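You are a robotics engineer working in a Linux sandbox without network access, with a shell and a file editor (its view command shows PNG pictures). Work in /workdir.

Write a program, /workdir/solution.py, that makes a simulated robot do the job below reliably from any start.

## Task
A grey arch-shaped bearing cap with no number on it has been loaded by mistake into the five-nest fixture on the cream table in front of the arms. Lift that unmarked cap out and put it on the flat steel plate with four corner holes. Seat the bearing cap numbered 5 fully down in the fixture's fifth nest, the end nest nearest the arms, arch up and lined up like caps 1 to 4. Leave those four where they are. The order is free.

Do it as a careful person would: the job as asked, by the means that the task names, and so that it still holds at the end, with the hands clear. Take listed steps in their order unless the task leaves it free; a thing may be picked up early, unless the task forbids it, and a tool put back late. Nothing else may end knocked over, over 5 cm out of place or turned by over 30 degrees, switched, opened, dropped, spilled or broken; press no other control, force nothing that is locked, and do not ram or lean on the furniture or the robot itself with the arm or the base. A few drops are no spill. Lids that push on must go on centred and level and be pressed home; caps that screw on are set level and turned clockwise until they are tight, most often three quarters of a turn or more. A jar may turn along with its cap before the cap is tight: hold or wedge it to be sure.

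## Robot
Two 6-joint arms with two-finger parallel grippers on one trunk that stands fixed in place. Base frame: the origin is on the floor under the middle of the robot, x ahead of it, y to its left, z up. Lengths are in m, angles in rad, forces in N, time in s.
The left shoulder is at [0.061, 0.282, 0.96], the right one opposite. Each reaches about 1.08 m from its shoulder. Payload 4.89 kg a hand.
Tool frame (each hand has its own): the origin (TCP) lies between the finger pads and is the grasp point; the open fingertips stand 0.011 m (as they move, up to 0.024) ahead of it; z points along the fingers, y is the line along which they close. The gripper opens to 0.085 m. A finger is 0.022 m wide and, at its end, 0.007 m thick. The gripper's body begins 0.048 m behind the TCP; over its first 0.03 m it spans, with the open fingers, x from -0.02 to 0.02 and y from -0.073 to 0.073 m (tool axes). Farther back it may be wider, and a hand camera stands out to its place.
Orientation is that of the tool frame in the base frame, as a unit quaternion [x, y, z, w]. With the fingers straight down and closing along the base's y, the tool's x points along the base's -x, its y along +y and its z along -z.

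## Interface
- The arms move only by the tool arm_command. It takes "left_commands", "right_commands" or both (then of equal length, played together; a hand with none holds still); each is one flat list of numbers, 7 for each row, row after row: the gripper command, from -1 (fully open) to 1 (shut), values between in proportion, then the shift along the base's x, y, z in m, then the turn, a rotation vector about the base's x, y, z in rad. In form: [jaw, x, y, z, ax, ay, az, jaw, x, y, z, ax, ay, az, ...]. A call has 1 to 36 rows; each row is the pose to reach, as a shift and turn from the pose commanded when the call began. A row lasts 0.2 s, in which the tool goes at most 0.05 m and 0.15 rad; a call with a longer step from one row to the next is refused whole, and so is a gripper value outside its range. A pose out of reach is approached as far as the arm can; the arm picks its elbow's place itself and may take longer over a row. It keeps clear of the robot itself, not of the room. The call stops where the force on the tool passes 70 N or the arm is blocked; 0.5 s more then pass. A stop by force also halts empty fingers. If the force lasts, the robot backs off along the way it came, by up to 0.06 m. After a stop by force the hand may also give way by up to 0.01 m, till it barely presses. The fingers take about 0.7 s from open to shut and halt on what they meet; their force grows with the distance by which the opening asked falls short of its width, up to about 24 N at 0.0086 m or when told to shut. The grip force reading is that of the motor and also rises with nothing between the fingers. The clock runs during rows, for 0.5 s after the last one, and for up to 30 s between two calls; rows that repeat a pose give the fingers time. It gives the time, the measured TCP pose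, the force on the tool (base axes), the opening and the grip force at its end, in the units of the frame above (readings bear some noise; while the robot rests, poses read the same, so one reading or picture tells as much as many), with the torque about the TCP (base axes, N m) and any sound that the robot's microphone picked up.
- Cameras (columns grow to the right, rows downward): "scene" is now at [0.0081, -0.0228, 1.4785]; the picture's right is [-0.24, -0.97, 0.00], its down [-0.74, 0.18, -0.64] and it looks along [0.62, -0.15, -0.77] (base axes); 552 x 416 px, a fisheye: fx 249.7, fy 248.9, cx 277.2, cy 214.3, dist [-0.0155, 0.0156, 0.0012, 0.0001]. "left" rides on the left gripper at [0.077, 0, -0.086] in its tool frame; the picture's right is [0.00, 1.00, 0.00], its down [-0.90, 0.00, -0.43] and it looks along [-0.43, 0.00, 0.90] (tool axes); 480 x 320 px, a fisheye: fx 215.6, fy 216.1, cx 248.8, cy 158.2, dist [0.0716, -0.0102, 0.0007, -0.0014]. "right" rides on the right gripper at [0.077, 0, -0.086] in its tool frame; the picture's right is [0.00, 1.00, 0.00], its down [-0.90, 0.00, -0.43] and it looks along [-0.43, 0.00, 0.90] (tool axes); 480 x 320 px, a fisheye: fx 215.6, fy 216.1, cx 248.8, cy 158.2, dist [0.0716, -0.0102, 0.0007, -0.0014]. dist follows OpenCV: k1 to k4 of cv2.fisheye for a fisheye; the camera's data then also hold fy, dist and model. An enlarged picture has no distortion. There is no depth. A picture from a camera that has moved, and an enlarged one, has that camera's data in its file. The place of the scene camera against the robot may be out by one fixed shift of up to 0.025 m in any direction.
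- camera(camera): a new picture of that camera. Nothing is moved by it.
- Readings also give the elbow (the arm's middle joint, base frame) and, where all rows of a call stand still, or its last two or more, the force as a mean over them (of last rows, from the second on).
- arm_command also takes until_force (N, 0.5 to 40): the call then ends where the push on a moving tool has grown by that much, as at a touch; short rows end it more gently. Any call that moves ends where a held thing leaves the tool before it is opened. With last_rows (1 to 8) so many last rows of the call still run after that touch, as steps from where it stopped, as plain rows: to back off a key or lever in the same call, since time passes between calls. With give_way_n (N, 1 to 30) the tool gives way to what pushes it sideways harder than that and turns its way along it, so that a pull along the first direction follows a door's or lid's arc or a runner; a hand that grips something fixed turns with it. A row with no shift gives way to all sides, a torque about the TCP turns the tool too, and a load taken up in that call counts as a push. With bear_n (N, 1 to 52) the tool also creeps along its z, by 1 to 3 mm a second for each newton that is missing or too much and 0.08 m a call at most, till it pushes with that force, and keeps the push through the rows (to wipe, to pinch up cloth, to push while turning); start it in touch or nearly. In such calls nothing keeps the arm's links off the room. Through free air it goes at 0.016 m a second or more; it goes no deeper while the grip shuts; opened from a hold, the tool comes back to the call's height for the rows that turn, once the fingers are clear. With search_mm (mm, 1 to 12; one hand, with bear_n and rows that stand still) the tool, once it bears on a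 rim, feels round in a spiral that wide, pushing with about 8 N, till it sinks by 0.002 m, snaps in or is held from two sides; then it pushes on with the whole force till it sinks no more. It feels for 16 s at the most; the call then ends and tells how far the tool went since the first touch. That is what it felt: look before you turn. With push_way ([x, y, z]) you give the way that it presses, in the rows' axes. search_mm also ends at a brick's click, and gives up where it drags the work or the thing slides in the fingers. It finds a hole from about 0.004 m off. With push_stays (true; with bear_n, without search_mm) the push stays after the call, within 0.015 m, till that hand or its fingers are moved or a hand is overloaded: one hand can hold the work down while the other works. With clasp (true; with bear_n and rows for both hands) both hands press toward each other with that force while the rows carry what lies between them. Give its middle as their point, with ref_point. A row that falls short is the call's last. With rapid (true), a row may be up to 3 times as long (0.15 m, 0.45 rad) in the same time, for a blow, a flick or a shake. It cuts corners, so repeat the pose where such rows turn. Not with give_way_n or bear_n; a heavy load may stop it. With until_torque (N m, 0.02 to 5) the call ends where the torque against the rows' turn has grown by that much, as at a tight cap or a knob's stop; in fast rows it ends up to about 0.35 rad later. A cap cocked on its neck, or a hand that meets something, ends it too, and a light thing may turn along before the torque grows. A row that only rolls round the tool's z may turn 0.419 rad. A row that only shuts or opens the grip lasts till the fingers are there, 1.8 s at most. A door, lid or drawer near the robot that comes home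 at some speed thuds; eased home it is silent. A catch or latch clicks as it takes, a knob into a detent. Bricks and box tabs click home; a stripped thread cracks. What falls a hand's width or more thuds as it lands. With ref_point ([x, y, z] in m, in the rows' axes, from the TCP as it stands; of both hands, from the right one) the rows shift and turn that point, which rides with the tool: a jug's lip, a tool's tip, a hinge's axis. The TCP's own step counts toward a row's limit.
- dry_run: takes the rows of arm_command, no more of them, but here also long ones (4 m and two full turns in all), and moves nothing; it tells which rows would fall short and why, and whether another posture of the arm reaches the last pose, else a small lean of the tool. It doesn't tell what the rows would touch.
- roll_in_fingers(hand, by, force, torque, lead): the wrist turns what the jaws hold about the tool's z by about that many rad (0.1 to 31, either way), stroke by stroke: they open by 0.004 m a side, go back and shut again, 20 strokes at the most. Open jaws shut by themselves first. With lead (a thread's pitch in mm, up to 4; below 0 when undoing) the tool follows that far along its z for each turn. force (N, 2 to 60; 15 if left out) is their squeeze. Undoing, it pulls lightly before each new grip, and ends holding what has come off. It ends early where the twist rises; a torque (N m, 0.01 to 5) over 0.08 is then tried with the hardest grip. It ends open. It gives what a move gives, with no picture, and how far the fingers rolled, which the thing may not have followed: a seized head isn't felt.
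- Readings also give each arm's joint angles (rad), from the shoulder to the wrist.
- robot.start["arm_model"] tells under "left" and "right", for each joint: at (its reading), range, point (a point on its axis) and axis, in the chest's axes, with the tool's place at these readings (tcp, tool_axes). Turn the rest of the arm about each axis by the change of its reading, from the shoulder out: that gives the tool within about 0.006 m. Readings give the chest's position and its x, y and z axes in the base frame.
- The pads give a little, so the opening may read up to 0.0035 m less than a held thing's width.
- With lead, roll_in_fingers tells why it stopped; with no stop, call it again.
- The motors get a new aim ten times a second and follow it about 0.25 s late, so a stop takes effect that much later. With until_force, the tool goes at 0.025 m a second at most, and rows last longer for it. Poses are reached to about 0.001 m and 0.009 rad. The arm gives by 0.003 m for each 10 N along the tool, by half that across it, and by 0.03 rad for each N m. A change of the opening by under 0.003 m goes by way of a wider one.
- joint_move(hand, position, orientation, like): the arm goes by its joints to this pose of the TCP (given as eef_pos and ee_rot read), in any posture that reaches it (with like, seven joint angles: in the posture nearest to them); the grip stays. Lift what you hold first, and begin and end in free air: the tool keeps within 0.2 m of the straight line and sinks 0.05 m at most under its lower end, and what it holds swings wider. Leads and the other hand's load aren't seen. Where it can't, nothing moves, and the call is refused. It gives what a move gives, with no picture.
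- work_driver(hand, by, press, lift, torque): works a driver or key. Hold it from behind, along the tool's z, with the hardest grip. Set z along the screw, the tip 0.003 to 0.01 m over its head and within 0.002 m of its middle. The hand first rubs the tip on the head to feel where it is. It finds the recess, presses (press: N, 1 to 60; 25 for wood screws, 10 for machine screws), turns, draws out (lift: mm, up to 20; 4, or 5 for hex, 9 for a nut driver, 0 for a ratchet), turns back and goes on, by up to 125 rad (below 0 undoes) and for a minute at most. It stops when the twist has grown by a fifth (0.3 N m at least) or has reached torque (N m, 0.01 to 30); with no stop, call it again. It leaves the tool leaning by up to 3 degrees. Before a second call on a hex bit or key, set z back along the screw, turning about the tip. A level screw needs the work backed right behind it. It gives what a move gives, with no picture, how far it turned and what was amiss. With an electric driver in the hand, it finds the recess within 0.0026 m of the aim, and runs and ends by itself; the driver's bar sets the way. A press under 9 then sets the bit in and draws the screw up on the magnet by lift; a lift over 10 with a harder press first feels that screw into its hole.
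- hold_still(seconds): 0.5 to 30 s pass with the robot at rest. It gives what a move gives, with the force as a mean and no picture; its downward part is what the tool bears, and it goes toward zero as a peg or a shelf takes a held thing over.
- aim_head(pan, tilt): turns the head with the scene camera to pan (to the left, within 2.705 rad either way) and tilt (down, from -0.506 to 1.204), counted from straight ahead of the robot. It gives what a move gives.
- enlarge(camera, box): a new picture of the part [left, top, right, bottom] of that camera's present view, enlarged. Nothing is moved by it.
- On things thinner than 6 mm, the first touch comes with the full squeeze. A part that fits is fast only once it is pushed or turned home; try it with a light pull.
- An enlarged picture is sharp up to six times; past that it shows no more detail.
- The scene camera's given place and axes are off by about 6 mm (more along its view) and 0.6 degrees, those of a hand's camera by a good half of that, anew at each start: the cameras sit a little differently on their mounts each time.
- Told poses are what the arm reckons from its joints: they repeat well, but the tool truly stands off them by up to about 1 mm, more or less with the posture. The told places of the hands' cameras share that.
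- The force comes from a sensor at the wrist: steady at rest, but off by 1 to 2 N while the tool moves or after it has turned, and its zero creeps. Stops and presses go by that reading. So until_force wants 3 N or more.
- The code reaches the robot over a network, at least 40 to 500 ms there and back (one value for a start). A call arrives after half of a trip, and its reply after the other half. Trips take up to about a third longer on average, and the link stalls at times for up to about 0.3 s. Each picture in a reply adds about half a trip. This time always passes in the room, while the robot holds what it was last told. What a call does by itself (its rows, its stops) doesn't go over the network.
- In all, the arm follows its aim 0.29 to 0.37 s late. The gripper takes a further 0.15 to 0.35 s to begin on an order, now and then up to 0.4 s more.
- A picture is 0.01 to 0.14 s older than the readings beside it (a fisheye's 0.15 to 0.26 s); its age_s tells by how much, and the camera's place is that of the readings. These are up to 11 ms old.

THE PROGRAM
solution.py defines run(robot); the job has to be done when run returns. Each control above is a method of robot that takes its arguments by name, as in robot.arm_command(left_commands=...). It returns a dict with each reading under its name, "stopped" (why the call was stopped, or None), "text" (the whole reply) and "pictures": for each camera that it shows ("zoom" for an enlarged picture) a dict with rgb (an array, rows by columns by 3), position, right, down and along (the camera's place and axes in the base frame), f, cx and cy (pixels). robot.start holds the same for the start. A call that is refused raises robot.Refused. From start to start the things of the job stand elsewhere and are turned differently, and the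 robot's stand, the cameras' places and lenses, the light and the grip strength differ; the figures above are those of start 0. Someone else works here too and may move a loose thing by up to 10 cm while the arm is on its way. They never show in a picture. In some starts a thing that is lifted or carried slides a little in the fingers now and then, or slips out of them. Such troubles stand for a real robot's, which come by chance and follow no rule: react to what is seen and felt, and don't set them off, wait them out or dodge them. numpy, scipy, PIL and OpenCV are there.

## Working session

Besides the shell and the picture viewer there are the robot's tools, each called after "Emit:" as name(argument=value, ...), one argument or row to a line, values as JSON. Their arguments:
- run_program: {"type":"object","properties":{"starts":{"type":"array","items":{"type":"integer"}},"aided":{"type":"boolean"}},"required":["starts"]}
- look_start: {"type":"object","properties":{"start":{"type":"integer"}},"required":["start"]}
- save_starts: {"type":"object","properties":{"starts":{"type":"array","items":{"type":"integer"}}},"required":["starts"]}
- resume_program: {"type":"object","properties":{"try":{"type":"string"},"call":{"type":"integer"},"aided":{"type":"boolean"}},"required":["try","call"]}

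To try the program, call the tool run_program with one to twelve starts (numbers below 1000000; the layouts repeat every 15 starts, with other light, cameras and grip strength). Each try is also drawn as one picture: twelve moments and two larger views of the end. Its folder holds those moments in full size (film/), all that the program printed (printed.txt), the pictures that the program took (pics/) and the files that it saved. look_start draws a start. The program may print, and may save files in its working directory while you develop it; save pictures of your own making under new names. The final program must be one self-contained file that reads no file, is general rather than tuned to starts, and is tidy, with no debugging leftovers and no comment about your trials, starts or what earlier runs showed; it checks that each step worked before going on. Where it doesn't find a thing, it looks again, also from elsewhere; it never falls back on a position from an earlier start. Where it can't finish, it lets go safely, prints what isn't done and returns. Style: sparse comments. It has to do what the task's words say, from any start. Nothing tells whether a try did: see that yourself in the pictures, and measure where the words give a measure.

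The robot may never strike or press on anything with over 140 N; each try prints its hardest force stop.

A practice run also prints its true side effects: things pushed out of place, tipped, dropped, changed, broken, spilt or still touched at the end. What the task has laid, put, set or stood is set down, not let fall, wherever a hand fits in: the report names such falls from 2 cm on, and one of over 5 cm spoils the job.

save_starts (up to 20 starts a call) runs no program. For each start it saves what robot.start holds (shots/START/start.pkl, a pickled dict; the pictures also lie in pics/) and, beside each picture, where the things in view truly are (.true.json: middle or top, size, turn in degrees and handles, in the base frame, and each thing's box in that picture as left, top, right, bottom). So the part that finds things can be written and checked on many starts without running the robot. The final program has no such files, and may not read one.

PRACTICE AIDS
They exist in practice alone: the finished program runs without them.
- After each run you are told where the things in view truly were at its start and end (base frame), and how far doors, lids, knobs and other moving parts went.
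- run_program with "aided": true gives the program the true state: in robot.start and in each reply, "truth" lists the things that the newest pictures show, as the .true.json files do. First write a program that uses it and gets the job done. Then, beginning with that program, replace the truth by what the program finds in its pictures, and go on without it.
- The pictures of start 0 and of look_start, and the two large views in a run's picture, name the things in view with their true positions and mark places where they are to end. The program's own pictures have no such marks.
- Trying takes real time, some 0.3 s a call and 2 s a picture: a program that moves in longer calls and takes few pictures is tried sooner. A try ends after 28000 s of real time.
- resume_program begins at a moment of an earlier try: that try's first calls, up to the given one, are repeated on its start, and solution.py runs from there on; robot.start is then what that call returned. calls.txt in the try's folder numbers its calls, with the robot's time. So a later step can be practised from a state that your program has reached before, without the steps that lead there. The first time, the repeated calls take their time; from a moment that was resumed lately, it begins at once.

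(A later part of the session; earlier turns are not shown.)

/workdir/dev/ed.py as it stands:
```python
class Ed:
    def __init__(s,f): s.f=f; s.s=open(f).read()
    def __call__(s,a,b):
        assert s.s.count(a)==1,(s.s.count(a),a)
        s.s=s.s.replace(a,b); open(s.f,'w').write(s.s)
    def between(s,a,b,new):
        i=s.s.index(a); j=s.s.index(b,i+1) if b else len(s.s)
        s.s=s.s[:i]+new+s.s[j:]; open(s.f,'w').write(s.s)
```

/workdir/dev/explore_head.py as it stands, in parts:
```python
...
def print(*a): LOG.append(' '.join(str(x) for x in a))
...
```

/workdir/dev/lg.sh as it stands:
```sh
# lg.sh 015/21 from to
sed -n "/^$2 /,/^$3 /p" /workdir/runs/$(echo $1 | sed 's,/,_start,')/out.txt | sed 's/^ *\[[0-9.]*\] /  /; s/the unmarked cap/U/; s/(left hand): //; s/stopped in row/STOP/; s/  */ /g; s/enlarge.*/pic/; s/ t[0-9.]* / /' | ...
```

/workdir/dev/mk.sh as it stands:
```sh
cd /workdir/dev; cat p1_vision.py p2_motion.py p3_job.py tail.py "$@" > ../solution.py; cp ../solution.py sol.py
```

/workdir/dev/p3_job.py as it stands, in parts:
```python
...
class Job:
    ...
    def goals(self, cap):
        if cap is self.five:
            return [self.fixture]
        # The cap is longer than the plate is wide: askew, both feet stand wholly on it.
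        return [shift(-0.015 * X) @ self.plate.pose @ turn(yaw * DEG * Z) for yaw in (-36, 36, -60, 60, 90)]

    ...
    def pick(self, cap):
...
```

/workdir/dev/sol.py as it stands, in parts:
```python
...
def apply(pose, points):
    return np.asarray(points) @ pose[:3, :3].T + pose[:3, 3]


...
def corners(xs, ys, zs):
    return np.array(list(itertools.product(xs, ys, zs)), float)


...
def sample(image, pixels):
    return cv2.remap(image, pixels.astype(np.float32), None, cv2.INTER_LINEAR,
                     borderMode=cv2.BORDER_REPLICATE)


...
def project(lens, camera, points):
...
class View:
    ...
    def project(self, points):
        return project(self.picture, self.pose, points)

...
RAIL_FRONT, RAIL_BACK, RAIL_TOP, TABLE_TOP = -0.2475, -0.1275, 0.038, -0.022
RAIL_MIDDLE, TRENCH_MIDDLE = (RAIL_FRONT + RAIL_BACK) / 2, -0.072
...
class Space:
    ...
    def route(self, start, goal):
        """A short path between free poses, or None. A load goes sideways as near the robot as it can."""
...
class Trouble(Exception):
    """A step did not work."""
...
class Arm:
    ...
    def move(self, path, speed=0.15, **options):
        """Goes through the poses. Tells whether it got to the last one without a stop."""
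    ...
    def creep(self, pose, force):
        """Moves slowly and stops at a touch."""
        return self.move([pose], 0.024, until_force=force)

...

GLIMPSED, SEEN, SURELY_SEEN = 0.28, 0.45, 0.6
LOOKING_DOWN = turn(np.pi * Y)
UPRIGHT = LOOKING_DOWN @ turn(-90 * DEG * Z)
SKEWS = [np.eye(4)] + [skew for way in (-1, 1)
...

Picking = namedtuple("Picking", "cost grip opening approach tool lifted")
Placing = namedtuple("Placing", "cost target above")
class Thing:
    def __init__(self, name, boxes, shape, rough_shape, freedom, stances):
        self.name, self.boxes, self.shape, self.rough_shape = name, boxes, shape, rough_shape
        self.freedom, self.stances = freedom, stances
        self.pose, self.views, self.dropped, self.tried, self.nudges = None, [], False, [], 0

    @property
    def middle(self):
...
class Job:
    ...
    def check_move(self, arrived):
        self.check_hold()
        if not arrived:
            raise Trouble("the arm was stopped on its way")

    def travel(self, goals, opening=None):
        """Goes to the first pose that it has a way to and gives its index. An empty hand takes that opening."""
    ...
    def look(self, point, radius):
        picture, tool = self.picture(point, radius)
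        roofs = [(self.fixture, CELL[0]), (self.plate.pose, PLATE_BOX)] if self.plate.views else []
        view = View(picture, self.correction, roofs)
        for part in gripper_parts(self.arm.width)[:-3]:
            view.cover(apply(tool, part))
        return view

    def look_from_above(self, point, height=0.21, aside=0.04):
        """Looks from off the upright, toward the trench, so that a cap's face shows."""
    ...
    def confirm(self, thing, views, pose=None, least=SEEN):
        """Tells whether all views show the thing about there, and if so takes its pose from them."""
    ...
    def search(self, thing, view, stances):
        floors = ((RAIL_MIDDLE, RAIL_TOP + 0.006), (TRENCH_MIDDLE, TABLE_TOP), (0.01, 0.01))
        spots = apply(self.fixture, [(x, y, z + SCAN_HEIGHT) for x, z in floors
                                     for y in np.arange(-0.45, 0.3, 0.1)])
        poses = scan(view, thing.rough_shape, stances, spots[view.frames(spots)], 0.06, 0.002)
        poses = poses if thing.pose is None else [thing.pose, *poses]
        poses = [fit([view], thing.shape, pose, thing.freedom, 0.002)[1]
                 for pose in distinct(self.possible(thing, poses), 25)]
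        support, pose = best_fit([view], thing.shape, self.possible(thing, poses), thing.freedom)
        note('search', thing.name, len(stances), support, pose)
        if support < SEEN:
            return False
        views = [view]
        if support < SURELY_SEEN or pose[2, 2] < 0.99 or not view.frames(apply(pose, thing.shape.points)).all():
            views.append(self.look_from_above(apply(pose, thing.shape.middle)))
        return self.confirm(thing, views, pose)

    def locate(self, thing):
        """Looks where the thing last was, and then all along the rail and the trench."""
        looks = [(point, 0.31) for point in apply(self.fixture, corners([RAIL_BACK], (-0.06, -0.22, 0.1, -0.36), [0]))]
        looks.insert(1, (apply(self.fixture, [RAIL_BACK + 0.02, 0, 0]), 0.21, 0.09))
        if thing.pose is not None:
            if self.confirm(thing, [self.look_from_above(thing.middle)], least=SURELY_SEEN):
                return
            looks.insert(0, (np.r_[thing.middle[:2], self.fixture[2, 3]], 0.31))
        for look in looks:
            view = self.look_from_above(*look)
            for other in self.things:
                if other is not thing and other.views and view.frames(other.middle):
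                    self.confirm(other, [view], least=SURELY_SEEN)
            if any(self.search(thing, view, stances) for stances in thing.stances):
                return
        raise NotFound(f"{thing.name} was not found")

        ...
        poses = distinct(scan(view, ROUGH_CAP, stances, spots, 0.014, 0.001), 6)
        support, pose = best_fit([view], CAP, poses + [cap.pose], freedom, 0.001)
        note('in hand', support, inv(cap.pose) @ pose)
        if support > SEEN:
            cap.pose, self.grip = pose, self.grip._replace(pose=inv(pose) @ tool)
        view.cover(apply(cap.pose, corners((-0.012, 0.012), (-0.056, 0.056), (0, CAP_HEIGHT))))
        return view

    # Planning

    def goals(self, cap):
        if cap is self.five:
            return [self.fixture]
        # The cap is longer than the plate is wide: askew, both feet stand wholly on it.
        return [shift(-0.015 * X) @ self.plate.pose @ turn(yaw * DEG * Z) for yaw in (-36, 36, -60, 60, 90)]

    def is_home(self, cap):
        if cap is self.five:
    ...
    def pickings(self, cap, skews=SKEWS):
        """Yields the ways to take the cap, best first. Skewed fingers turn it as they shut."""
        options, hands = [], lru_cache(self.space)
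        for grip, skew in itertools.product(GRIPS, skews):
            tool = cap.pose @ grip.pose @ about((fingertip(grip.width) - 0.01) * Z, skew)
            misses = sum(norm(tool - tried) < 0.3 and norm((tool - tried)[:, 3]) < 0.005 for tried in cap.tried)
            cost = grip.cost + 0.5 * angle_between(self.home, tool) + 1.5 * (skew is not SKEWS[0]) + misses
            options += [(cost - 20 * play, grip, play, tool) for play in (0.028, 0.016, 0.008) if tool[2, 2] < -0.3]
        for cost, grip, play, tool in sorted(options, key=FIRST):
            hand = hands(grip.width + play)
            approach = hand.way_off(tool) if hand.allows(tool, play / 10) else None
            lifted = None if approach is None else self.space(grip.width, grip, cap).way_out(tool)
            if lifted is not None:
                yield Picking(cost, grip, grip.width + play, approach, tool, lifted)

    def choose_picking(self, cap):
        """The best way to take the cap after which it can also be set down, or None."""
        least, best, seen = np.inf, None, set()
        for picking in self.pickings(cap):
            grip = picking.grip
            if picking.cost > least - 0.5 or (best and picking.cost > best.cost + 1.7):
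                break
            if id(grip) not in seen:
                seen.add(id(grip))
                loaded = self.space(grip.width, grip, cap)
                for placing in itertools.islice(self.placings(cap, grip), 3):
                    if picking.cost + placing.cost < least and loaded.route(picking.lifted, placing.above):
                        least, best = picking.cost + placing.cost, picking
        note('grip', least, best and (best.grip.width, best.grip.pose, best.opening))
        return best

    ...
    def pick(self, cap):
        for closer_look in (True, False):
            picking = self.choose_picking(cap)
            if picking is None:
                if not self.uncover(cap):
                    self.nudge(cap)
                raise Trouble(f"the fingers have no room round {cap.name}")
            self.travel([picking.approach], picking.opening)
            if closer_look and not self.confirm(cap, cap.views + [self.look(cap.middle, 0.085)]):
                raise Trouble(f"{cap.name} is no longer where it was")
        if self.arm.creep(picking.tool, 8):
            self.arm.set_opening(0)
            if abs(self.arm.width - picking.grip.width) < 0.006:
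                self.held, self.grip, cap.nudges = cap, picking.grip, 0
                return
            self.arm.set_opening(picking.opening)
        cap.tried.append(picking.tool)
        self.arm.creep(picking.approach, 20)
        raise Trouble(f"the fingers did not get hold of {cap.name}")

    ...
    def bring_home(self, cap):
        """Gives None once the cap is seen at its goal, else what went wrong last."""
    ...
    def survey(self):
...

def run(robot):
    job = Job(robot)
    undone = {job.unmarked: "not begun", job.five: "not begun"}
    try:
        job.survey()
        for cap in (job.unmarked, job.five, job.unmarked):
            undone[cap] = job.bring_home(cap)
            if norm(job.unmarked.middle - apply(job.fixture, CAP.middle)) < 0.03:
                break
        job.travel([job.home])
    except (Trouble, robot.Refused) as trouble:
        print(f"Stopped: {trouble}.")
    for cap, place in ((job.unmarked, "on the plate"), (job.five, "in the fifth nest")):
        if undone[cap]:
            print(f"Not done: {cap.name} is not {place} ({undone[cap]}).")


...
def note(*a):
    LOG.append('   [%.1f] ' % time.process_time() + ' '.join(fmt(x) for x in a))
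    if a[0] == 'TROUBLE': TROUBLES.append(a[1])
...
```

View /workdir/dev/t.png

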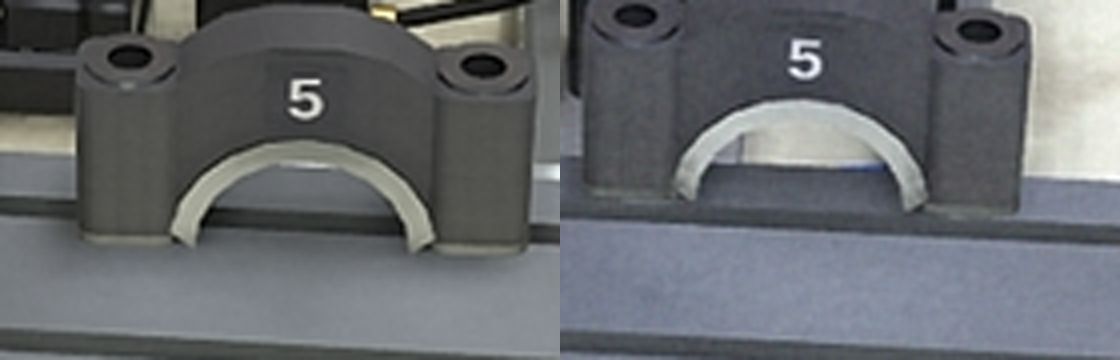

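```bash
cd /workdir/dev; cat > e1.py <<'E'
from ed import Ed
e=Ed('p3_job.py')
e('"cost grip opening approach tool lifted")','"cost grip opening approach tool lifted path")')
e("approach, tool, lifted)\n","approach, tool, lifted, None)\n")
e("""                    if picking.cost + placing.cost < least and loaded.route(picking.lifted, placing.above):
                        least, best = picking.cost + placing.cost, picking
""","""                    cost = picking.cost + placing.cost
                    path = cost < least and loaded.route(picking.lifted, placing.above)
                    if path:
                        least, best = cost, picking._replace(path=path)
""")
e("""            if closer_look and not self.confirm(cap, cap.views + [self.look(cap.middle, 0.085)]):
                raise Trouble(f"{cap.name} is no longer where it was")
""","""            if closer_look:
                view = self.look(cap.middle, 0.085)
                if not (self.confirm(cap, cap.views + [view]) or self.confirm(cap, [view])):
                    cap.tried.append(picking.tool)
                    raise Trouble(f"{cap.name} is no longer where it was")
""")
e("""                self.held, self.grip, cap.nudges = cap, picking.grip, 0
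                return
""","""                self.held, self.grip, cap.nudges = cap, picking.grip, 0
                self.check_move(self.arm.creep(picking.lifted, 20))
                self.check_move(self.arm.move(picking.path))
                return
""")
e("(TRENCH_MIDDLE, TABLE_TOP), (0.01, 0.01))","(TRENCH_MIDDLE, TABLE_TOP), (0.01, 0.01), (0.04, TABLE_TOP))")
e("""        looks.insert(1, (apply(self.fixture, [RAIL_BACK + 0.02, 0, 0]), 0.21, 0.09))
""","""        looks[1:1] = [(apply(self.fixture, (RAIL_BACK + 0.02) * X), 0.21, 0.09), (apply(self.fixture, 0.05 * X), 0.25)]
""")
e("""    # Planning
""","""    def contrast(self, cap):
        \"\"\"Light over dark where the cap's number belongs; not a number if the cap is not seen.\"\"\"
        view = self.look_from_above(cap.middle, 0.19, 0.13)
        if not self.confirm(cap, [view]):
            return np.nan
        face = np.copysign(0.011, apply(inv(cap.pose), view.eye)[0])
        patch = corners([face], np.linspace(-0.006, 0.006, 20), np.linspace(0.037, 0.049, 20))
        dark, light = np.percentile(sample(view.image.mean(2), view.project(apply(cap.pose, patch))[None]), (25, 92))
        note('contrast', cap.name, dark, light)
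        return light / dark

    def mixed_up(self):
        \"\"\"Tells whether each cap was taken for the other, and if so sets that right.\"\"\"
        if self.contrast(self.five) < PRINTED and self.contrast(self.unmarked) > PRINTED:
            self.five.pose, self.unmarked.pose = self.unmarked.pose, self.five.pose
            return True
        return False

    # Planning
""")
e("GLIMPSED, SEEN, SURELY_SEEN = 0.28, 0.45, 0.6\n","GLIMPSED, SEEN, SURELY_SEEN = 0.28, 0.45, 0.6\nPRINTED = 1.3\n")
e.between("def run(robot):","    except (Trouble, robot.Refused) as trouble:\n        print","@@") if 0 else None
s=open('p3_job.py').read()
i=s.index("\n\ndef run(robot):")
s=s[:i]+'''
    def swap_caps(self):
        for cap in (self.unmarked, self.five, self.unmarked):
            cap.problem = "the work was broken off"
            cap.problem = self.bring_home(cap)
            if norm((self.unmarked.pose - self.fixture)[:3, 3]) < 0.03:
                return


def run(robot):
    job = Job(robot)
    try:
        job.survey()
        job.swap_caps()
        if job.mixed_up():
            job.swap_caps()
        job.travel([job.home])
    except (Trouble, robot.Refused) as trouble:
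        print(f"Stopped: {trouble}.")
    for cap, place in ((job.unmarked, "on the plate"), (job.five, "in the fifth nest")):
        if cap.problem:
            print(f"Not done: {cap.name} is not {place} ({cap.problem}).")
'''
s=s.replace("""None, [], False, [], 0
""","""None, [], False, [], 0
        self.problem = "the work was not begun"
""")
open('p3_job.py','w').write(s)
E
python3 e1.py; sh mk.sh; python3 -m py_compile sol.py && echo ok
```

```text
ok
```

Emit:
run_program(
  starts=[15,18,20,27,28,29,30,31],
)

```text
start 15: the program ran to its end; ended at 122 s after 55 calls; force stops 0; side effects: none; picture: runs/018_start15/film.png
truly, at the start (base frame, m): unmarked bearing cap middle [0.887, 0.17, 0.981], turned 180.0 degrees; steel end plate middle [0.7, 0.18, 0.996], turned 180.0 degrees; bearing cap middle [0.732, 0.029, 1.019], turned -28.0 degrees; fifth gantry nest top [0.888, 0.17, 0.952], turned 180.0 degrees
truly, at the end (base frame, m): unmarked bearing cap middle [0.685, 0.179, 1.031], turned 144.0 degrees; steel end plate middle [0.7, 0.18, 0.996], turned 180.0 degrees; bearing cap middle [0.888, 0.168, 0.981], turned 0.0 degrees; fifth gantry nest top [0.888, 0.17, 0.952], turned 180.0 degrees
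truly, parts that move: fifth air clamp turns from 0 (shut) to 95 (open) degrees: 95 at the start, 95 to 95 on the way, 95 at the end; fourth air clamp turns from 0 (shut) to 95 (open) degrees: 95 at the start, 95 to 95 on the way, 95 at the end; third air clamp turns from 0 (shut) to 95 (open) degrees: 95 at the start, 95 to 95 on the way, 95 at the end; second air clamp turns from 0 (shut) to 95 (open) degrees: 95 at the start, 95 to 95 on the way, 95 at the end

start 18: the program ran to its end; ended at 190 s after 85 calls; force stops 0; side effects: none; picture: runs/018_start18/film.png
truly, at the start (base frame, m): unmarked bearing cap middle [0.887, 0.17, 0.981], turned -180.0 degrees; steel end plate middle [0.7, 0.18, 0.996], turned -180.0 degrees; bearing cap middle [0.73, 0.043, 1.019], turned 17.0 degrees; fifth gantry nest top [0.888, 0.17, 0.952], turned -180.0 degrees
truly, at the end (base frame, m): unmarked bearing cap middle [0.685, 0.179, 1.031], turned 144.0 degrees; steel end plate middle [0.7, 0.18, 0.996], turned -180.0 degrees; bearing cap middle [0.886, 0.17, 0.981], turned 0.0 degrees; fifth gantry nest top [0.888, 0.17, 0.952], turned -180.0 degrees
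truly, parts that move: fifth air clamp turns from 0 (shut) to 95 (open) degrees: 95 at the start, 95 to 95 on the way, 95 at the end; fourth air clamp turns from 0 (shut) to 95 (open) degrees: 95 at the start, 95 to 95 on the way, 95 at the end; third air clamp turns from 0 (shut) to 95 (open) degrees: 95 at the start, 95 to 95 on the way, 95 at the end; second air clamp turns from 0 (shut) to 95 (open) degrees: 95 at the start, 95 to 95 on the way, 95 at the end
cap 5 slipped out of the fingers x2

start 20: the program ran to its end; ended at 114 s after 56 calls; force stops 0; side effects: none; picture: runs/018_start20/film.png
truly, at the start (base frame, m): unmarked bearing cap middle [0.887, 0.12, 0.981], turned 180.0 degrees; steel end plate middle [0.7, 0.13, 0.996], turned 180.0 degrees; bearing cap middle [0.731, -0.036, 1.019], turned 163.0 degrees; fifth gantry nest top [0.888, 0.12, 0.952], turned 180.0 degrees
truly, at the end (base frame, m): unmarked bearing cap middle [0.685, 0.129, 1.031], turned 144.0 degrees; steel end plate middle [0.7, 0.13, 0.996], turned 180.0 degrees; bearing cap middle [0.887, 0.118, 0.981], turned -180.0 degrees; fifth gantry nest top [0.888, 0.12, 0.952], turned 180.0 degrees
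truly, parts that move: fifth air clamp turns from 0 (shut) to 95 (open) degrees: 95 at the start, 95 to 95 on the way, 95 at the end; fourth air clamp turns from 0 (shut) to 95 (open) degrees: 95 at the start, 95 to 95 on the way, 95 at the end; third air clamp turns from 0 (shut) to 95 (open) degrees: 95 at the start, 95 to 95 on the way, 95 at the end; second air clamp turns from 0 (shut) to 95 (open) degrees: 95 at the start, 95 to 95 on the way, 95 at the end

start 27: the program ran to its end; ended at 140 s after 58 calls; force stops 0; side effects: none; picture: runs/018_start27/film.png
truly, at the start (base frame, m): unmarked bearing cap middle [0.887, 0.17, 0.981], turned 180.0 degrees; steel end plate middle [0.7, 0.18, 0.996], turned 180.0 degrees; bearing cap middle [0.75, 0.01, 1.019], turned 180.0 degrees; fifth gantry nest top [0.888, 0.17, 0.952], turned 180.0 degrees
truly, at the end (base frame, m): unmarked bearing cap middle [0.684, 0.179, 1.031], turned 145.0 degrees; steel end plate middle [0.7, 0.18, 0.996], turned 180.0 degrees; bearing cap middle [0.887, 0.169, 0.981], turned -180.0 degrees; fifth gantry nest top [0.888, 0.17, 0.952], turned 180.0 degrees
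truly, parts that move: fifth air clamp turns from 0 (shut) to 95 (open) degrees: 95 at the start, 95 to 95 on the way, 95 at the end; fourth air clamp turns from 0 (shut) to 95 (open) degrees: 95 at the start, 95 to 95 on the way, 95 at the end; third air clamp turns from 0 (shut) to 95 (open) degrees: 95 at the start, 95 to 95 on the way, 95 at the end; second air clamp turns from 0 (shut) to 95 (open) degrees: 95 at the start, 95 to 95 on the way, 95 at the end

start 28: the program ran to its end; ended at 121 s after 58 calls; force stops 0; side effects: none; picture: runs/018_start28/film.png
truly, at the start (base frame, m): unmarked bearing cap middle [0.887, 0.12, 0.981], turned 180.0 degrees; steel end plate middle [0.7, 0.13, 0.996], turned 180.0 degrees; bearing cap middle [0.75, -0.04, 1.019], turned 180.0 degrees; fifth gantry nest top [0.888, 0.12, 0.952], turned 180.0 degrees
truly, at the end (base frame, m): unmarked bearing cap middle [0.685, 0.129, 1.031], turned 144.0 degrees; steel end plate middle [0.7, 0.13, 0.996], turned 180.0 degrees; bearing cap middle [0.887, 0.119, 0.981], turned 180.0 degrees; fifth gantry nest top [0.888, 0.12, 0.952], turned 180.0 degrees
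truly, parts that move: fifth air clamp turns from 0 (shut) to 95 (open) degrees: 95 at the start, 95 to 95 on the way, 95 at the end; fourth air clamp turns from 0 (shut) to 95 (open) degrees: 95 at the start, 95 to 95 on the way, 95 at the end; third air clamp turns from 0 (shut) to 95 (open) degrees: 95 at the start, 95 to 95 on the way, 95 at the end; second air clamp turns from 0 (shut) to 95 (open) degrees: 95 at the start, 95 to 95 on the way, 95 at the end

start 29: the program ran to its end; ended at 167 s after 67 calls; force stops 0; side effects: none; picture: runs/018_start29/film.png
truly, at the start (base frame, m): unmarked bearing cap middle [0.887, 0.12, 0.981], turned 180.0 degrees; steel end plate middle [0.7, 0.13, 0.996], turned 180.0 degrees; bearing cap middle [0.75, -0.04, 1.019], turned 180.0 degrees; fifth gantry nest top [0.888, 0.12, 0.952], turned 180.0 degrees
truly, at the end (base frame, m): unmarked bearing cap middle [0.683, 0.128, 1.031], turned 144.0 degrees; steel end plate middle [0.7, 0.13, 0.996], turned 180.0 degrees; bearing cap middle [0.887, 0.118, 0.981], turned -180.0 degrees; fifth gantry nest top [0.888, 0.12, 0.952], turned 180.0 degrees
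truly, parts that move: fifth air clamp turns from 0 (shut) to 95 (open) degrees: 95 at the start, 95 to 95 on the way, 95 at the end; fourth air clamp turns from 0 (shut) to 95 (open) degrees: 95 at the start, 95 to 95 on the way, 95 at the end; third air clamp turns from 0 (shut) to 95 (open) degrees: 95 at the start, 95 to 95 on the way, 95 at the end; second air clamp turns from 0 (shut) to 95 (open) degrees: 95 at the start, 95 to 95 on the way, 95 at the end
the unmarked cap slipped out of the fingers x1

start 30: the program ran to its end; ended at 127 s after 55 calls; force stops 0; side effects: none; picture: runs/018_start30/film.png
truly, at the start (base frame, m): unmarked bearing cap middle [0.887, 0.17, 0.981], turned 180.0 degrees; steel end plate middle [0.7, 0.18, 0.996], turned 180.0 degrees; bearing cap middle [0.732, 0.029, 1.019], turned -28.0 degrees; fifth gantry nest top [0.888, 0.17, 0.952], turned 180.0 degrees
truly, at the end (base frame, m): unmarked bearing cap middle [0.684, 0.179, 1.031], turned 144.0 degrees; steel end plate middle [0.7, 0.18, 0.996], turned 180.0 degrees; bearing cap middle [0.886, 0.169, 0.981], turned 0.0 degrees; fifth gantry nest top [0.888, 0.17, 0.952], turned 180.0 degrees
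truly, parts that move: fifth air clamp turns from 0 (shut) to 95 (open) degrees: 95 at the start, 95 to 95 on the way, 95 at the end; fourth air clamp turns from 0 (shut) to 95 (open) degrees: 95 at the start, 95 to 95 on the way, 95 at the end; third air clamp turns from 0 (shut) to 95 (open) degrees: 95 at the start, 95 to 95 on the way, 95 at the end; second air clamp turns from 0 (shut) to 95 (open) degrees: 95 at the start, 95 to 95 on the way, 95 at the end

start 31: the program ran to its end; ended at 118 s after 55 calls; force stops 0; side effects: none; picture: runs/018_start31/film.png
truly, at the start (base frame, m): unmarked bearing cap middle [0.887, 0.17, 0.981], turned 180.0 degrees; steel end plate middle [0.7, 0.18, 0.996], turned 180.0 degrees; bearing cap middle [0.732, 0.042, 1.019], turned 2.0 degrees; fifth gantry nest top [0.888, 0.17, 0.952], turned 180.0 degrees
truly, at the end (base frame, m): unmarked bearing cap middle [0.685, 0.178, 1.031], turned 144.0 degrees; steel end plate middle [0.7, 0.18, 0.996], turned 180.0 degrees; bearing cap middle [0.888, 0.169, 0.981], turned 0.0 degrees; fifth gantry nest top [0.888, 0.17, 0.952], turned 180.0 degrees
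truly, parts that move: fifth air clamp turns from 0 (shut) to 95 (open) degrees: 95 at the start, 95 to 95 on the way, 95 at the end; fourth air clamp turns from 0 (shut) to 95 (open) degrees: 95 at the start, 95 to 95 on the way, 95 at the end; third air clamp turns from 0 (shut) to 95 (open) degrees: 95 at the start, 95 to 95 on the way, 95 at the end; second air clamp turns from 0 (shut) to 95 (open) degrees: 95 at the start, 95 to 95 on the way, 95 at the end
```

```bash
cd /workdir/runs; grep -h "contrast" 018_*/out.txt | tr -s ' ' | tr '\n' ';'; echo; cd ../dev; sh lg.sh 018/15 1 55 | cut -c1-110
```

```text
 [26.2] contrast cap 5 69.230 197.823; [36.5] contrast cap 5 74.143 190.933; [26.2] contrast cap 5 56.763 154.121; [27.5] contrast cap 5 69.981 197.295; [26.4] contrast cap 5 80.292 219.508; [29.3] contrast cap 5 67.047 185.146; [26.3] contrast cap 5 65.959 179.910; [26.5] contrast cap 5 84.596 234.943;
1 arm_command 
2 rows 15 at [0.4205, 0.3004, 1.2203] F [-0.6, 7.9, 0.9] w 0.0851 
3 aim_head 
4 camera 
5 pic
 head 0.373 <[873.5 153.8 981.3] [ 0. -0. -0.5]>
7 rows 14 at [0.7601, 0.144, 1.2105] F [-0.9, 7.6, 0.9] w 0.0605 
8 pic
 pads 0.793 <[-1.7 -0.4 1.9] [-0. -0. 0.1]>
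10 pic
 hand 0.685 <[885.7 168.3 956. ] [-0. -0. -0.1]>
11 rows 7 at [0.8656, 0.1997, 1.0857] F [-1.3, 7.2, 0.9] w 0.0851 
12 pic
 confirm U (0.790) <[885.8 169. 950.8] [ 0.2 1.3 -0.1]>
 search the plate 45 0.854 <[ 699.6 179.2 1003.9] [-0. 0. -0.1]>
 confirm the plate (0.854) <[ 699.6 179.2 1003.9] [-0. 0. -0.1]>
 search cap 5 45 0.844 <[731.9 28.3 990.7] [ 1. -1. -27.9]>
 confirm cap 5 (0.844) <[731.9 28.3 990.7] [ 1. -1. -27.9]>
14 pic
 confirm U (0.787) <[885.7 168.8 951.3] [ 0. 1.3 -0.1]>
 home? U <[187. -10.1 -52.4] [ 0. 0. -0.1]>
 grip -0.373 (0.024 <[ 0. 2.4 50. ] [ 111.6 -111.6 27.8]> 0.052)
16 rows 3 at [0.8865, 0.1759, 1.0452] F [-1.1, 8.2, 0.8] w 0.0524 
17 pic
 confirm U (0.778 0.705) <[885.7 169. 951.6] [ 0.1 1.2 -0.1]>
 grip -0.373 (0.024 <[ 0. 2.4 50. ] [ 111.6 -111.6 27.8]> 0.052)
19 rows 11 8 at [0.887, 0.1714, 1.0021] F [0.7, -0.7, 0.2] w 0.0524 
21 rows 11 20 at [0.8871, 0.1716, 1.0493] F [0.3, -0.4, -7.0] w 0.0241 
22 rows 15 at [0.6857, 0.1809, 1.0818] F [-0.3, -1.8, -7.1] w 0.0241 
24 pic
 in hand 0.730 <[-0.4 0.2 0. ] [0.1 0.1 0. ]>
 confirm the plate (0.607) <[ 699.7 179.1 1004.2] [-0. 0. -0.1]>
26 rows 9 10 at [0.686, 0.1803, 1.0518] F [0.0, -0.8, -4.5] w 0.0241 STOP 9 the force on the tool changed by a
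 touch True 0.002 <[ 0.2 -0.1 -2.4] [ 0.5 -0.2 -0.1]>
28 rows 11 12 at [0.689, 0.1848, 1.0951] F [0.4, 0.0, -0.1] w 0.0507 
29 rows 7 at [0.7036, 0.2108, 1.1321] F [0.4, 1.2, 0.0] w 0.0507 
31 pic
 confirm U (0.796) <[ 684. 177.6 1000.7] [ -0.9 0.5 -36.2]>
 confirm the plate (0.645) <[ 700. 179. 1004.5] [-0. -0. -0.1]>
 home? U <[-15.3 -0.9 -3.5] [ -0. 0. -36.2]>
32 rows 7 at [0.7495, 0.0581, 1.1193] F [0.7, 2.1, -0.3] w 0.0851 
33 pic
 confirm cap 5 (0.832) <[731.3 27.4 989. ] [ -0.7 0.4 -27.9]>
 home? cap 5 <[-154.6 -141.3 38.1] [ -0. 0. -27.9]>
 grip -0.178 (0.024 <[ 0. 2.4 50. ] [ 111.6 -111.6 27.8]> 0.052)
35 rows 6 at [0.7353, 0.0342, 1.0827] F [0.3, 0.7, 0.0] w 0.0524 
36 pic
 confirm cap 5 (0.832 0.513) <[732. 28. 989.3] [ 0. -0.3 -28. ]>
 grip -0.178 (0.024 <[ 0. 2.4 50. ] [ 111.6 -111.6 27.8]> 0.052)
38 rows 11 8 at [0.7334, 0.0301, 1.039] F [-0.1, -0.5, 0.4] w 0.0524 
40 rows 7 20 at [0.7332, 0.0299, 1.0671] F [-0.1, -0.3, -7.0] w 0.0241 
41 rows 15 at [0.8866, 0.1715, 1.0491] F [-0.5, 0.8, -6.0] w 0.0241 
43 pic
 in hand 0.767 <[-0.7 -0.8 -2.4] [-2.3 0.1 -0. ]>
45 rows 13 10 at [0.8878, 0.1696, 1.0051] F [0.5, 0.6, -5.0] w 0.0241 STOP 13 the force on the tool changed by
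 touch True 0.008 <[ 0.3 -0.5 1.5] [-0.2 0.2 0.6]>
47 rows 11 12 at [0.8875, 0.1747, 1.0486] F [-0.1, 0.4, -0.4] w 0.0507 
48 rows 3 at [0.8675, 0.2006, 1.0825] F [0.4, -0.5, 0.3] w 0.0507 
50 pic
 confirm cap 5 (0.800) <[885.9 167.4 951.4] [-0.3 1.8 0.2]>
 home? cap 5 <[ 0.6 -1.2 0.3] [-0. 0. 0.4]>
51 rows 7 at [0.7031, 0.2094, 1.1318] F [0.8, -0.1, -0.4] w 0.0851 
52 pic
 confirm U (0.786) <[ 683.7 177.4 1000.6] [ -1. 0.6 -36.2]>
 confirm the plate (0.632) <[ 699.7 178.8 1004.5] [-0. -0. -0.1]>
 home? U <[-15.3 -1. -3.6] [ -0. 0. -36.2]>
53 rows 8 at [0.8163, 0.1994, 1.0756] F [0.1, -0.9, 1.9] w 0.0851 
54 pic
 confirm cap 5 (0.652) <[885.2 167.6 952.7] [-0.2 1.6 0.2]>
 contrast cap 5 69.230 197.823
55 rows 16 at [0.4197, 0.2996, 1.2207] F [0.2, 0.1, 0.2] w 0.0851 
```

View /workdir/runs/018_start15/film.png

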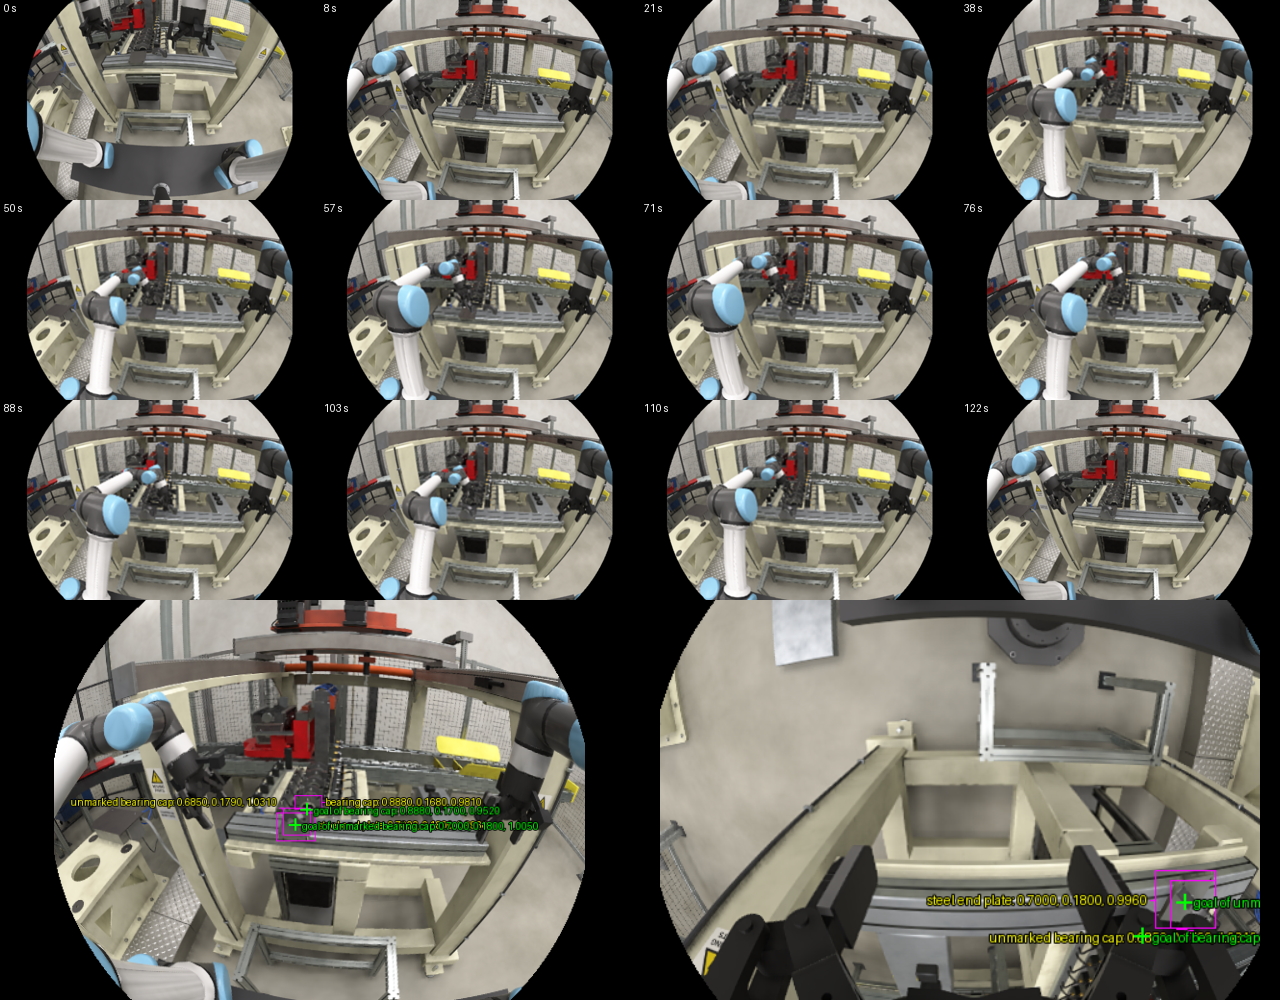

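```bash
cd /workdir/runs; for k in head pads hand; do echo $k $(grep -h "\] $k " 01[3-8]_*/out.txt | awk '{print $3}' | sort -n | uniq | tr '\n' ' '); done; grep -h "\] head " 01[38]_*/out.txt | cut -c10-70 | sort | head -20 | paste - -;  echo inhand $(grep -h "\] in hand " 01[6-8]_*/out.txt | awk '{print $4}' | sort -n | head -20| tr '\n' ' '); echo plate $(grep -h "confirm the plate" 018_*/out.txt | awk '{print $5}' | sort | head -12| tr '\n' ' ')
```

```text
head 0.353 0.358 0.359 0.360 0.363 0.364 0.365 0.366 0.371 0.373 0.376 0.378 0.386 0.391 0.392 0.396 0.399 0.403 0.408 0.418 0.422 0.424 0.436
pads 0.730 0.732 0.736 0.739 0.740 0.742 0.743 0.745 0.747 0.748 0.749 0.752 0.754 0.756 0.757 0.758 0.761 0.762 0.768 0.769 0.771 0.772 0.775 0.776 0.778 0.783 0.787 0.793 0.797
hand 0.613 0.619 0.626 0.631 0.638 0.643 0.644 0.645 0.656 0.658 0.662 0.668 0.671 0.672 0.673 0.674 0.675 0.681 0.683 0.685 0.687 0.688 0.689 0.690 0.692 0.694 0.702 0.705 0.706 0.711 0.717 0.733
 head 0.353 <[884.1 162.5 969. ] [0.  0.  0.1]>	 head 0.359 <[879.4 180.  982.8] [0. 0. 1.]>
 head 0.360 <[881.  106.6 959.9] [-0.   0.  -0.1]>	 head 0.363 <[871.5 124.  970.2] [ 0.   0.  -0.3]>
 head 0.364 <[867.3 165.7 976.4] [-0.  -0.  -0.4]>	 head 0.364 <[882.3 107.1 959.3] [-0.   0.  -0.1]>
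 head 0.366 <[868.1 165.8 976. ] [ 0.  -0.  -0.3]>	 head 0.371 <[884.2 170.9 955.8] [ 0.  0. -0.]>
 head 0.373 <[873.  153.8 981.5] [ 0.  -0.  -0.6]>	 head 0.373 <[873.5 153.8 981.3] [ 0.  -0.  -0.5]>
 head 0.378 <[873.7 165.1 978. ] [ 0.  -0.   0.4]>	 head 0.386 <[877.7 133.4 969.6] [ 0.  -0.   0.1]>
 head 0.392 <[891.3 120.9 960.8] [0. 0. 0.]>	 head 0.396 <[ 864.   173.3 1001.9] [-0.  -0.   0.4]>
 head 0.399 <[882.3 127.6 971.7] [ 0.  -0.  -0.1]>	 head 0.403 <[866.8 163.6 980.2] [-0.  -0.   0.4]>
 head 0.408 <[883.6 162.6 961.9] [ 0.  -0.  -0.8]>	 head 0.418 <[881.7 164.2 971.7] [0.  0.  0.1]>
 head 0.436 <[877.1 111.4 980.4] [-0.  -0.   0.2]>	head 0.391 <[890.5 172.5 956.6] [ 0.   0.  -0.1]>
inhand 0.245 0.266 0.468 0.501 0.510 0.518 0.521 0.522 0.532 0.536 0.537 0.549 0.563 0.573 0.591 0.596 0.598 0.609 0.611 0.622
plate (0.583) (0.607) (0.623) (0.626) (0.632) (0.635) (0.638) (0.638) (0.645) (0.645) (0.649) (0.649)
```

```bash
cd /workdir/dev; cat > e1.py <<'E'
from ed import Ed
e=Ed('p3_job.py')
e("PRINTED = 1.3","PRINTED = 1.6")
e("""            if norm((self.unmarked.pose - self.fixture)[:3, 3]) < 0.03:
                return
""","")
e("""    def targets(self, cap):
""",'''    def must_wait(self, cap):
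        """Tells whether the other cap is in this one's way, and not this one in the other's."""
        other = self.five if cap is self.unmarked else self.unmarked
        return norm(other.middle - self.goals(cap)[0][:3, 3]) < 0.08 < norm(cap.middle - self.goals(other)[0][:3, 3])

    def targets(self, cap):
''')
e("""                        return None
                    self.pick(cap)
""","""                        return None
                    if self.must_wait(cap):
                        return "the other cap is in the way"
                    self.pick(cap)
""")
e("""        for y in (0.1, -0.15, 0.3, 0.15):
""","""        for y, least in ((0.1, 0.3), (-0.15, 0.3), (0.3, 0.3), (0.15, 0.24)):
""")
e("            if support < 0.3:\n","            if support < least:\n")
E
python3 e1.py; cat > mix.py <<'E'

_survey = Job.survey
def survey(self):
    _survey(self); self.five.pose, self.unmarked.pose = self.unmarked.pose, self.five.pose
Job.survey = survey
E
sh mk.sh mix.py
```

```text
(no output)
```

Emit:
run_program(
  starts=[20,28],
)

```text
start 20: the program ran to its end; ended at 240 s after 125 calls; force stops 0; side effects: none; picture: runs/019_start20/film.png
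truly, at the start (base frame, m): unmarked bearing cap middle [0.887, 0.12, 0.981], turned 180.0 degrees; steel end plate middle [0.7, 0.13, 0.996], turned 180.0 degrees; bearing cap middle [0.731, -0.036, 1.019], turned 163.0 degrees; fifth gantry nest top [0.888, 0.12, 0.952], turned 180.0 degrees
truly, at the end (base frame, m): unmarked bearing cap middle [0.684, 0.144, 1.031], turned 139.0 degrees; steel end plate middle [0.699, 0.145, 0.996], turned 175.0 degrees; bearing cap middle [0.887, 0.12, 0.981], turned -180.0 degrees; fifth gantry nest top [0.888, 0.12, 0.952], turned 180.0 degrees
truly, parts that move: fifth air clamp turns from 0 (shut) to 95 (open) degrees: 95 at the start, 95 to 95 on the way, 95 at the end; fourth air clamp turns from 0 (shut) to 95 (open) degrees: 95 at the start, 95 to 95 on the way, 95 at the end; third air clamp turns from 0 (shut) to 95 (open) degrees: 95 at the start, 95 to 95 on the way, 95 at the end; second air clamp turns from 0 (shut) to 95 (open) degrees: 95 at the start, 95 to 95 on the way, 95 at the end
the unmarked cap slipped out of the fingers x2

start 28: the program ran to its end; ended at 226 s after 117 calls; force stops 0; side effects: none; picture: runs/019_start28/film.png
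truly, at the start (base frame, m): unmarked bearing cap middle [0.887, 0.12, 0.981], turned 180.0 degrees; steel end plate middle [0.7, 0.13, 0.996], turned 180.0 degrees; bearing cap middle [0.75, -0.04, 1.019], turned 180.0 degrees; fifth gantry nest top [0.888, 0.12, 0.952], turned 180.0 degrees
truly, at the end (base frame, m): unmarked bearing cap middle [0.685, 0.129, 1.031], turned 144.0 degrees; steel end plate middle [0.7, 0.13, 0.996], turned 180.0 degrees; bearing cap middle [0.887, 0.119, 0.981], turned 180.0 degrees; fifth gantry nest top [0.888, 0.12, 0.952], turned 180.0 degrees
truly, parts that move: fifth air clamp turns from 0 (shut) to 95 (open) degrees: 95 at the start, 95 to 95 on the way, 95 at the end; fourth air clamp turns from 0 (shut) to 95 (open) degrees: 95 at the start, 95 to 95 on the way, 95 at the end; third air clamp turns from 0 (shut) to 95 (open) degrees: 95 at the start, 95 to 95 on the way, 95 at the end; second air clamp turns from 0 (shut) to 95 (open) degrees: 95 at the start, 95 to 95 on the way, 95 at the end
the unmarked cap slipped out of the fingers x1
```

```bash
cd /workdir/dev; grep -h contrast ../runs/019_*/out.txt | tr -s ' ' | tr '\n' ';'; echo; sh lg.sh 019/20 10 125 | grep "the plate\|TROUB\|STOP\|w 0.000\|confirm U\|in hand" | cut -c1-100 | head -40
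```

```text
 [27.6] contrast cap 5 80.848 85.629; [28.0] contrast the unmarked cap 47.181 119.455; [26.1] contrast cap 5 83.098 87.052; [26.4] contrast the unmarked cap 45.652 128.940;
 confirm U (0.765) <[885.7 119.5 952.6] [-0.2 1.4 0. ]>
 search the plate 45 0.805 <[ 699.4 129.2 1005.7] [-0. 0. 0.1]>
 confirm the plate (0.805) <[ 699.4 129.2 1005.7] [-0. 0. 0.1]>
 confirm U (0.812) <[730.2 -36.3 989.4] [ -0.8 0.4 -16.5]>
 confirm U (0.808 0.700) <[730.4 -35.6 990.5] [ 0.1 0.6 -16.6]>
22 rows 11 at [0.6657, 0.131, 1.0847] F [-0.1, -0.6, -0.5] w 0.0000 STOP 10 the held thing left the 
 TROUBLE U slipped out of the fingers
23 rows 5 at [0.6836, 0.1612, 1.1254] F [0.6, -0.1, -0.3] w 0.0000 
 confirm U (0.182) <[661.5 136.9 975.9] [ 18.2 -16.7 -18. ]>
 confirm the plate (0.811) <[ 700.3 129.7 1005. ] [0. 0. 0.1]>
 confirm U (0.744 0.818) <[697.1 27.6 998.4] [ 7.6 1.5 -25. ]>
 confirm U (0.736 0.845 0.604) <[697.2 27.7 998.1] [ 7.7 1.3 -25.1]>
 in hand 0.477 <[ 2.3 0.2 -19.6] [ 8.3 -0. 0. ]>
 confirm the plate (0.770) <[ 699. 145. 1004.9] [ 0. 0. -4.6]>
42 rows 9 10 at [0.6905, 0.1562, 1.0837] F [-0.2, -0.2, -3.5] w 0.0240 STOP 6 the force on the tool 
 in hand 0.713 <[ -2.4 -0.3 -12.7] [-0.1 -0. 0.1]>
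 confirm U (0.805) <[ 681.2 145.7 1001.3] [ -0.9 0.4 -40.3]>
 confirm the plate (0.609) <[ 699.2 144.9 1005.5] [-0. 0. -4.7]>
 confirm U (0.806) <[ 681. 145.4 1001.4] [ -1.1 0.5 -40.3]>
 confirm the plate (0.577) <[ 699. 144.6 1005.5] [-0. -0. -4.7]>
 confirm U (0.644) <[ 682.6 145.7 1004.1] [ 0.2 -0.7 -40.6]>
 confirm U (0.752) <[886.1 119.2 953.3] [-0.7 1.4 -0. ]>
 confirm U (0.737 0.538) <[886.2 119.4 953.6] [-0.6 0.7 0. ]>
65 rows 12 20 at [0.8871, 0.1224, 1.0514] F [-0.4, 0.2, -0.4] w 0.0000 STOP 12 the held thing left t
 TROUBLE U slipped out of the fingers
66 rows 3 at [0.8671, 0.1525, 1.0914] F [0.2, 0.0, 0.1] w 0.0000 
 confirm U (0.759) <[885.8 117.6 952.5] [-1.3 1.6 0.1]>
 confirm U (0.739 0.589) <[885.8 118.7 953.3] [-0.2 1.4 0.3]>
 in hand 0.800 <[-0.3 -0.7 -4.9] [-2.2 -0.1 -0. ]>
81 rows 9 10 at [0.7, -0.0202, 1.0458] F [0.1, 0.4, -5.6] w 0.0240 STOP 9 the force on the tool chan
 confirm U (0.776) <[699.7 -21.9 990.3] [-0.3 0. 0.2]>
 in hand 0.729 <[-0.2 0.6 0.9] [-1.4 -0. 0. ]>
100 rows 13 10 at [0.887, 0.1211, 1.0027] F [-0.4, 0.4, -4.7] w 0.0240 STOP 13 the force on the tool
 confirm U (0.782) <[700.2 -21.5 990.1] [-0.3 -0.1 0.1]>
 confirm U (0.782 0.727) <[700.2 -21.5 990.1] [-0.2 -0.3 0.2]>
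 in hand 0.711 <[ 0.2 -0.4 0.5] [-0.3 0. 0. ]>
 confirm the plate (0.671) <[ 699.2 145. 1004.7] [-0. -0. -4.6]>
119 rows 10 10 at [0.6856, 0.1465, 1.0571] F [-0.2, 0.2, -5.8] w 0.0240 STOP 9 the force on the tool
 confirm U (0.794) <[ 683.1 143.8 1001.3] [ -0.7 0.5 -40.6]>
 confirm the plate (0.579) <[ 699.2 144.9 1005.4] [-0. -0. -4.6]>
```

```bash
cd /workdir/dev; sh mk.sh
```

```text
(no output)
```

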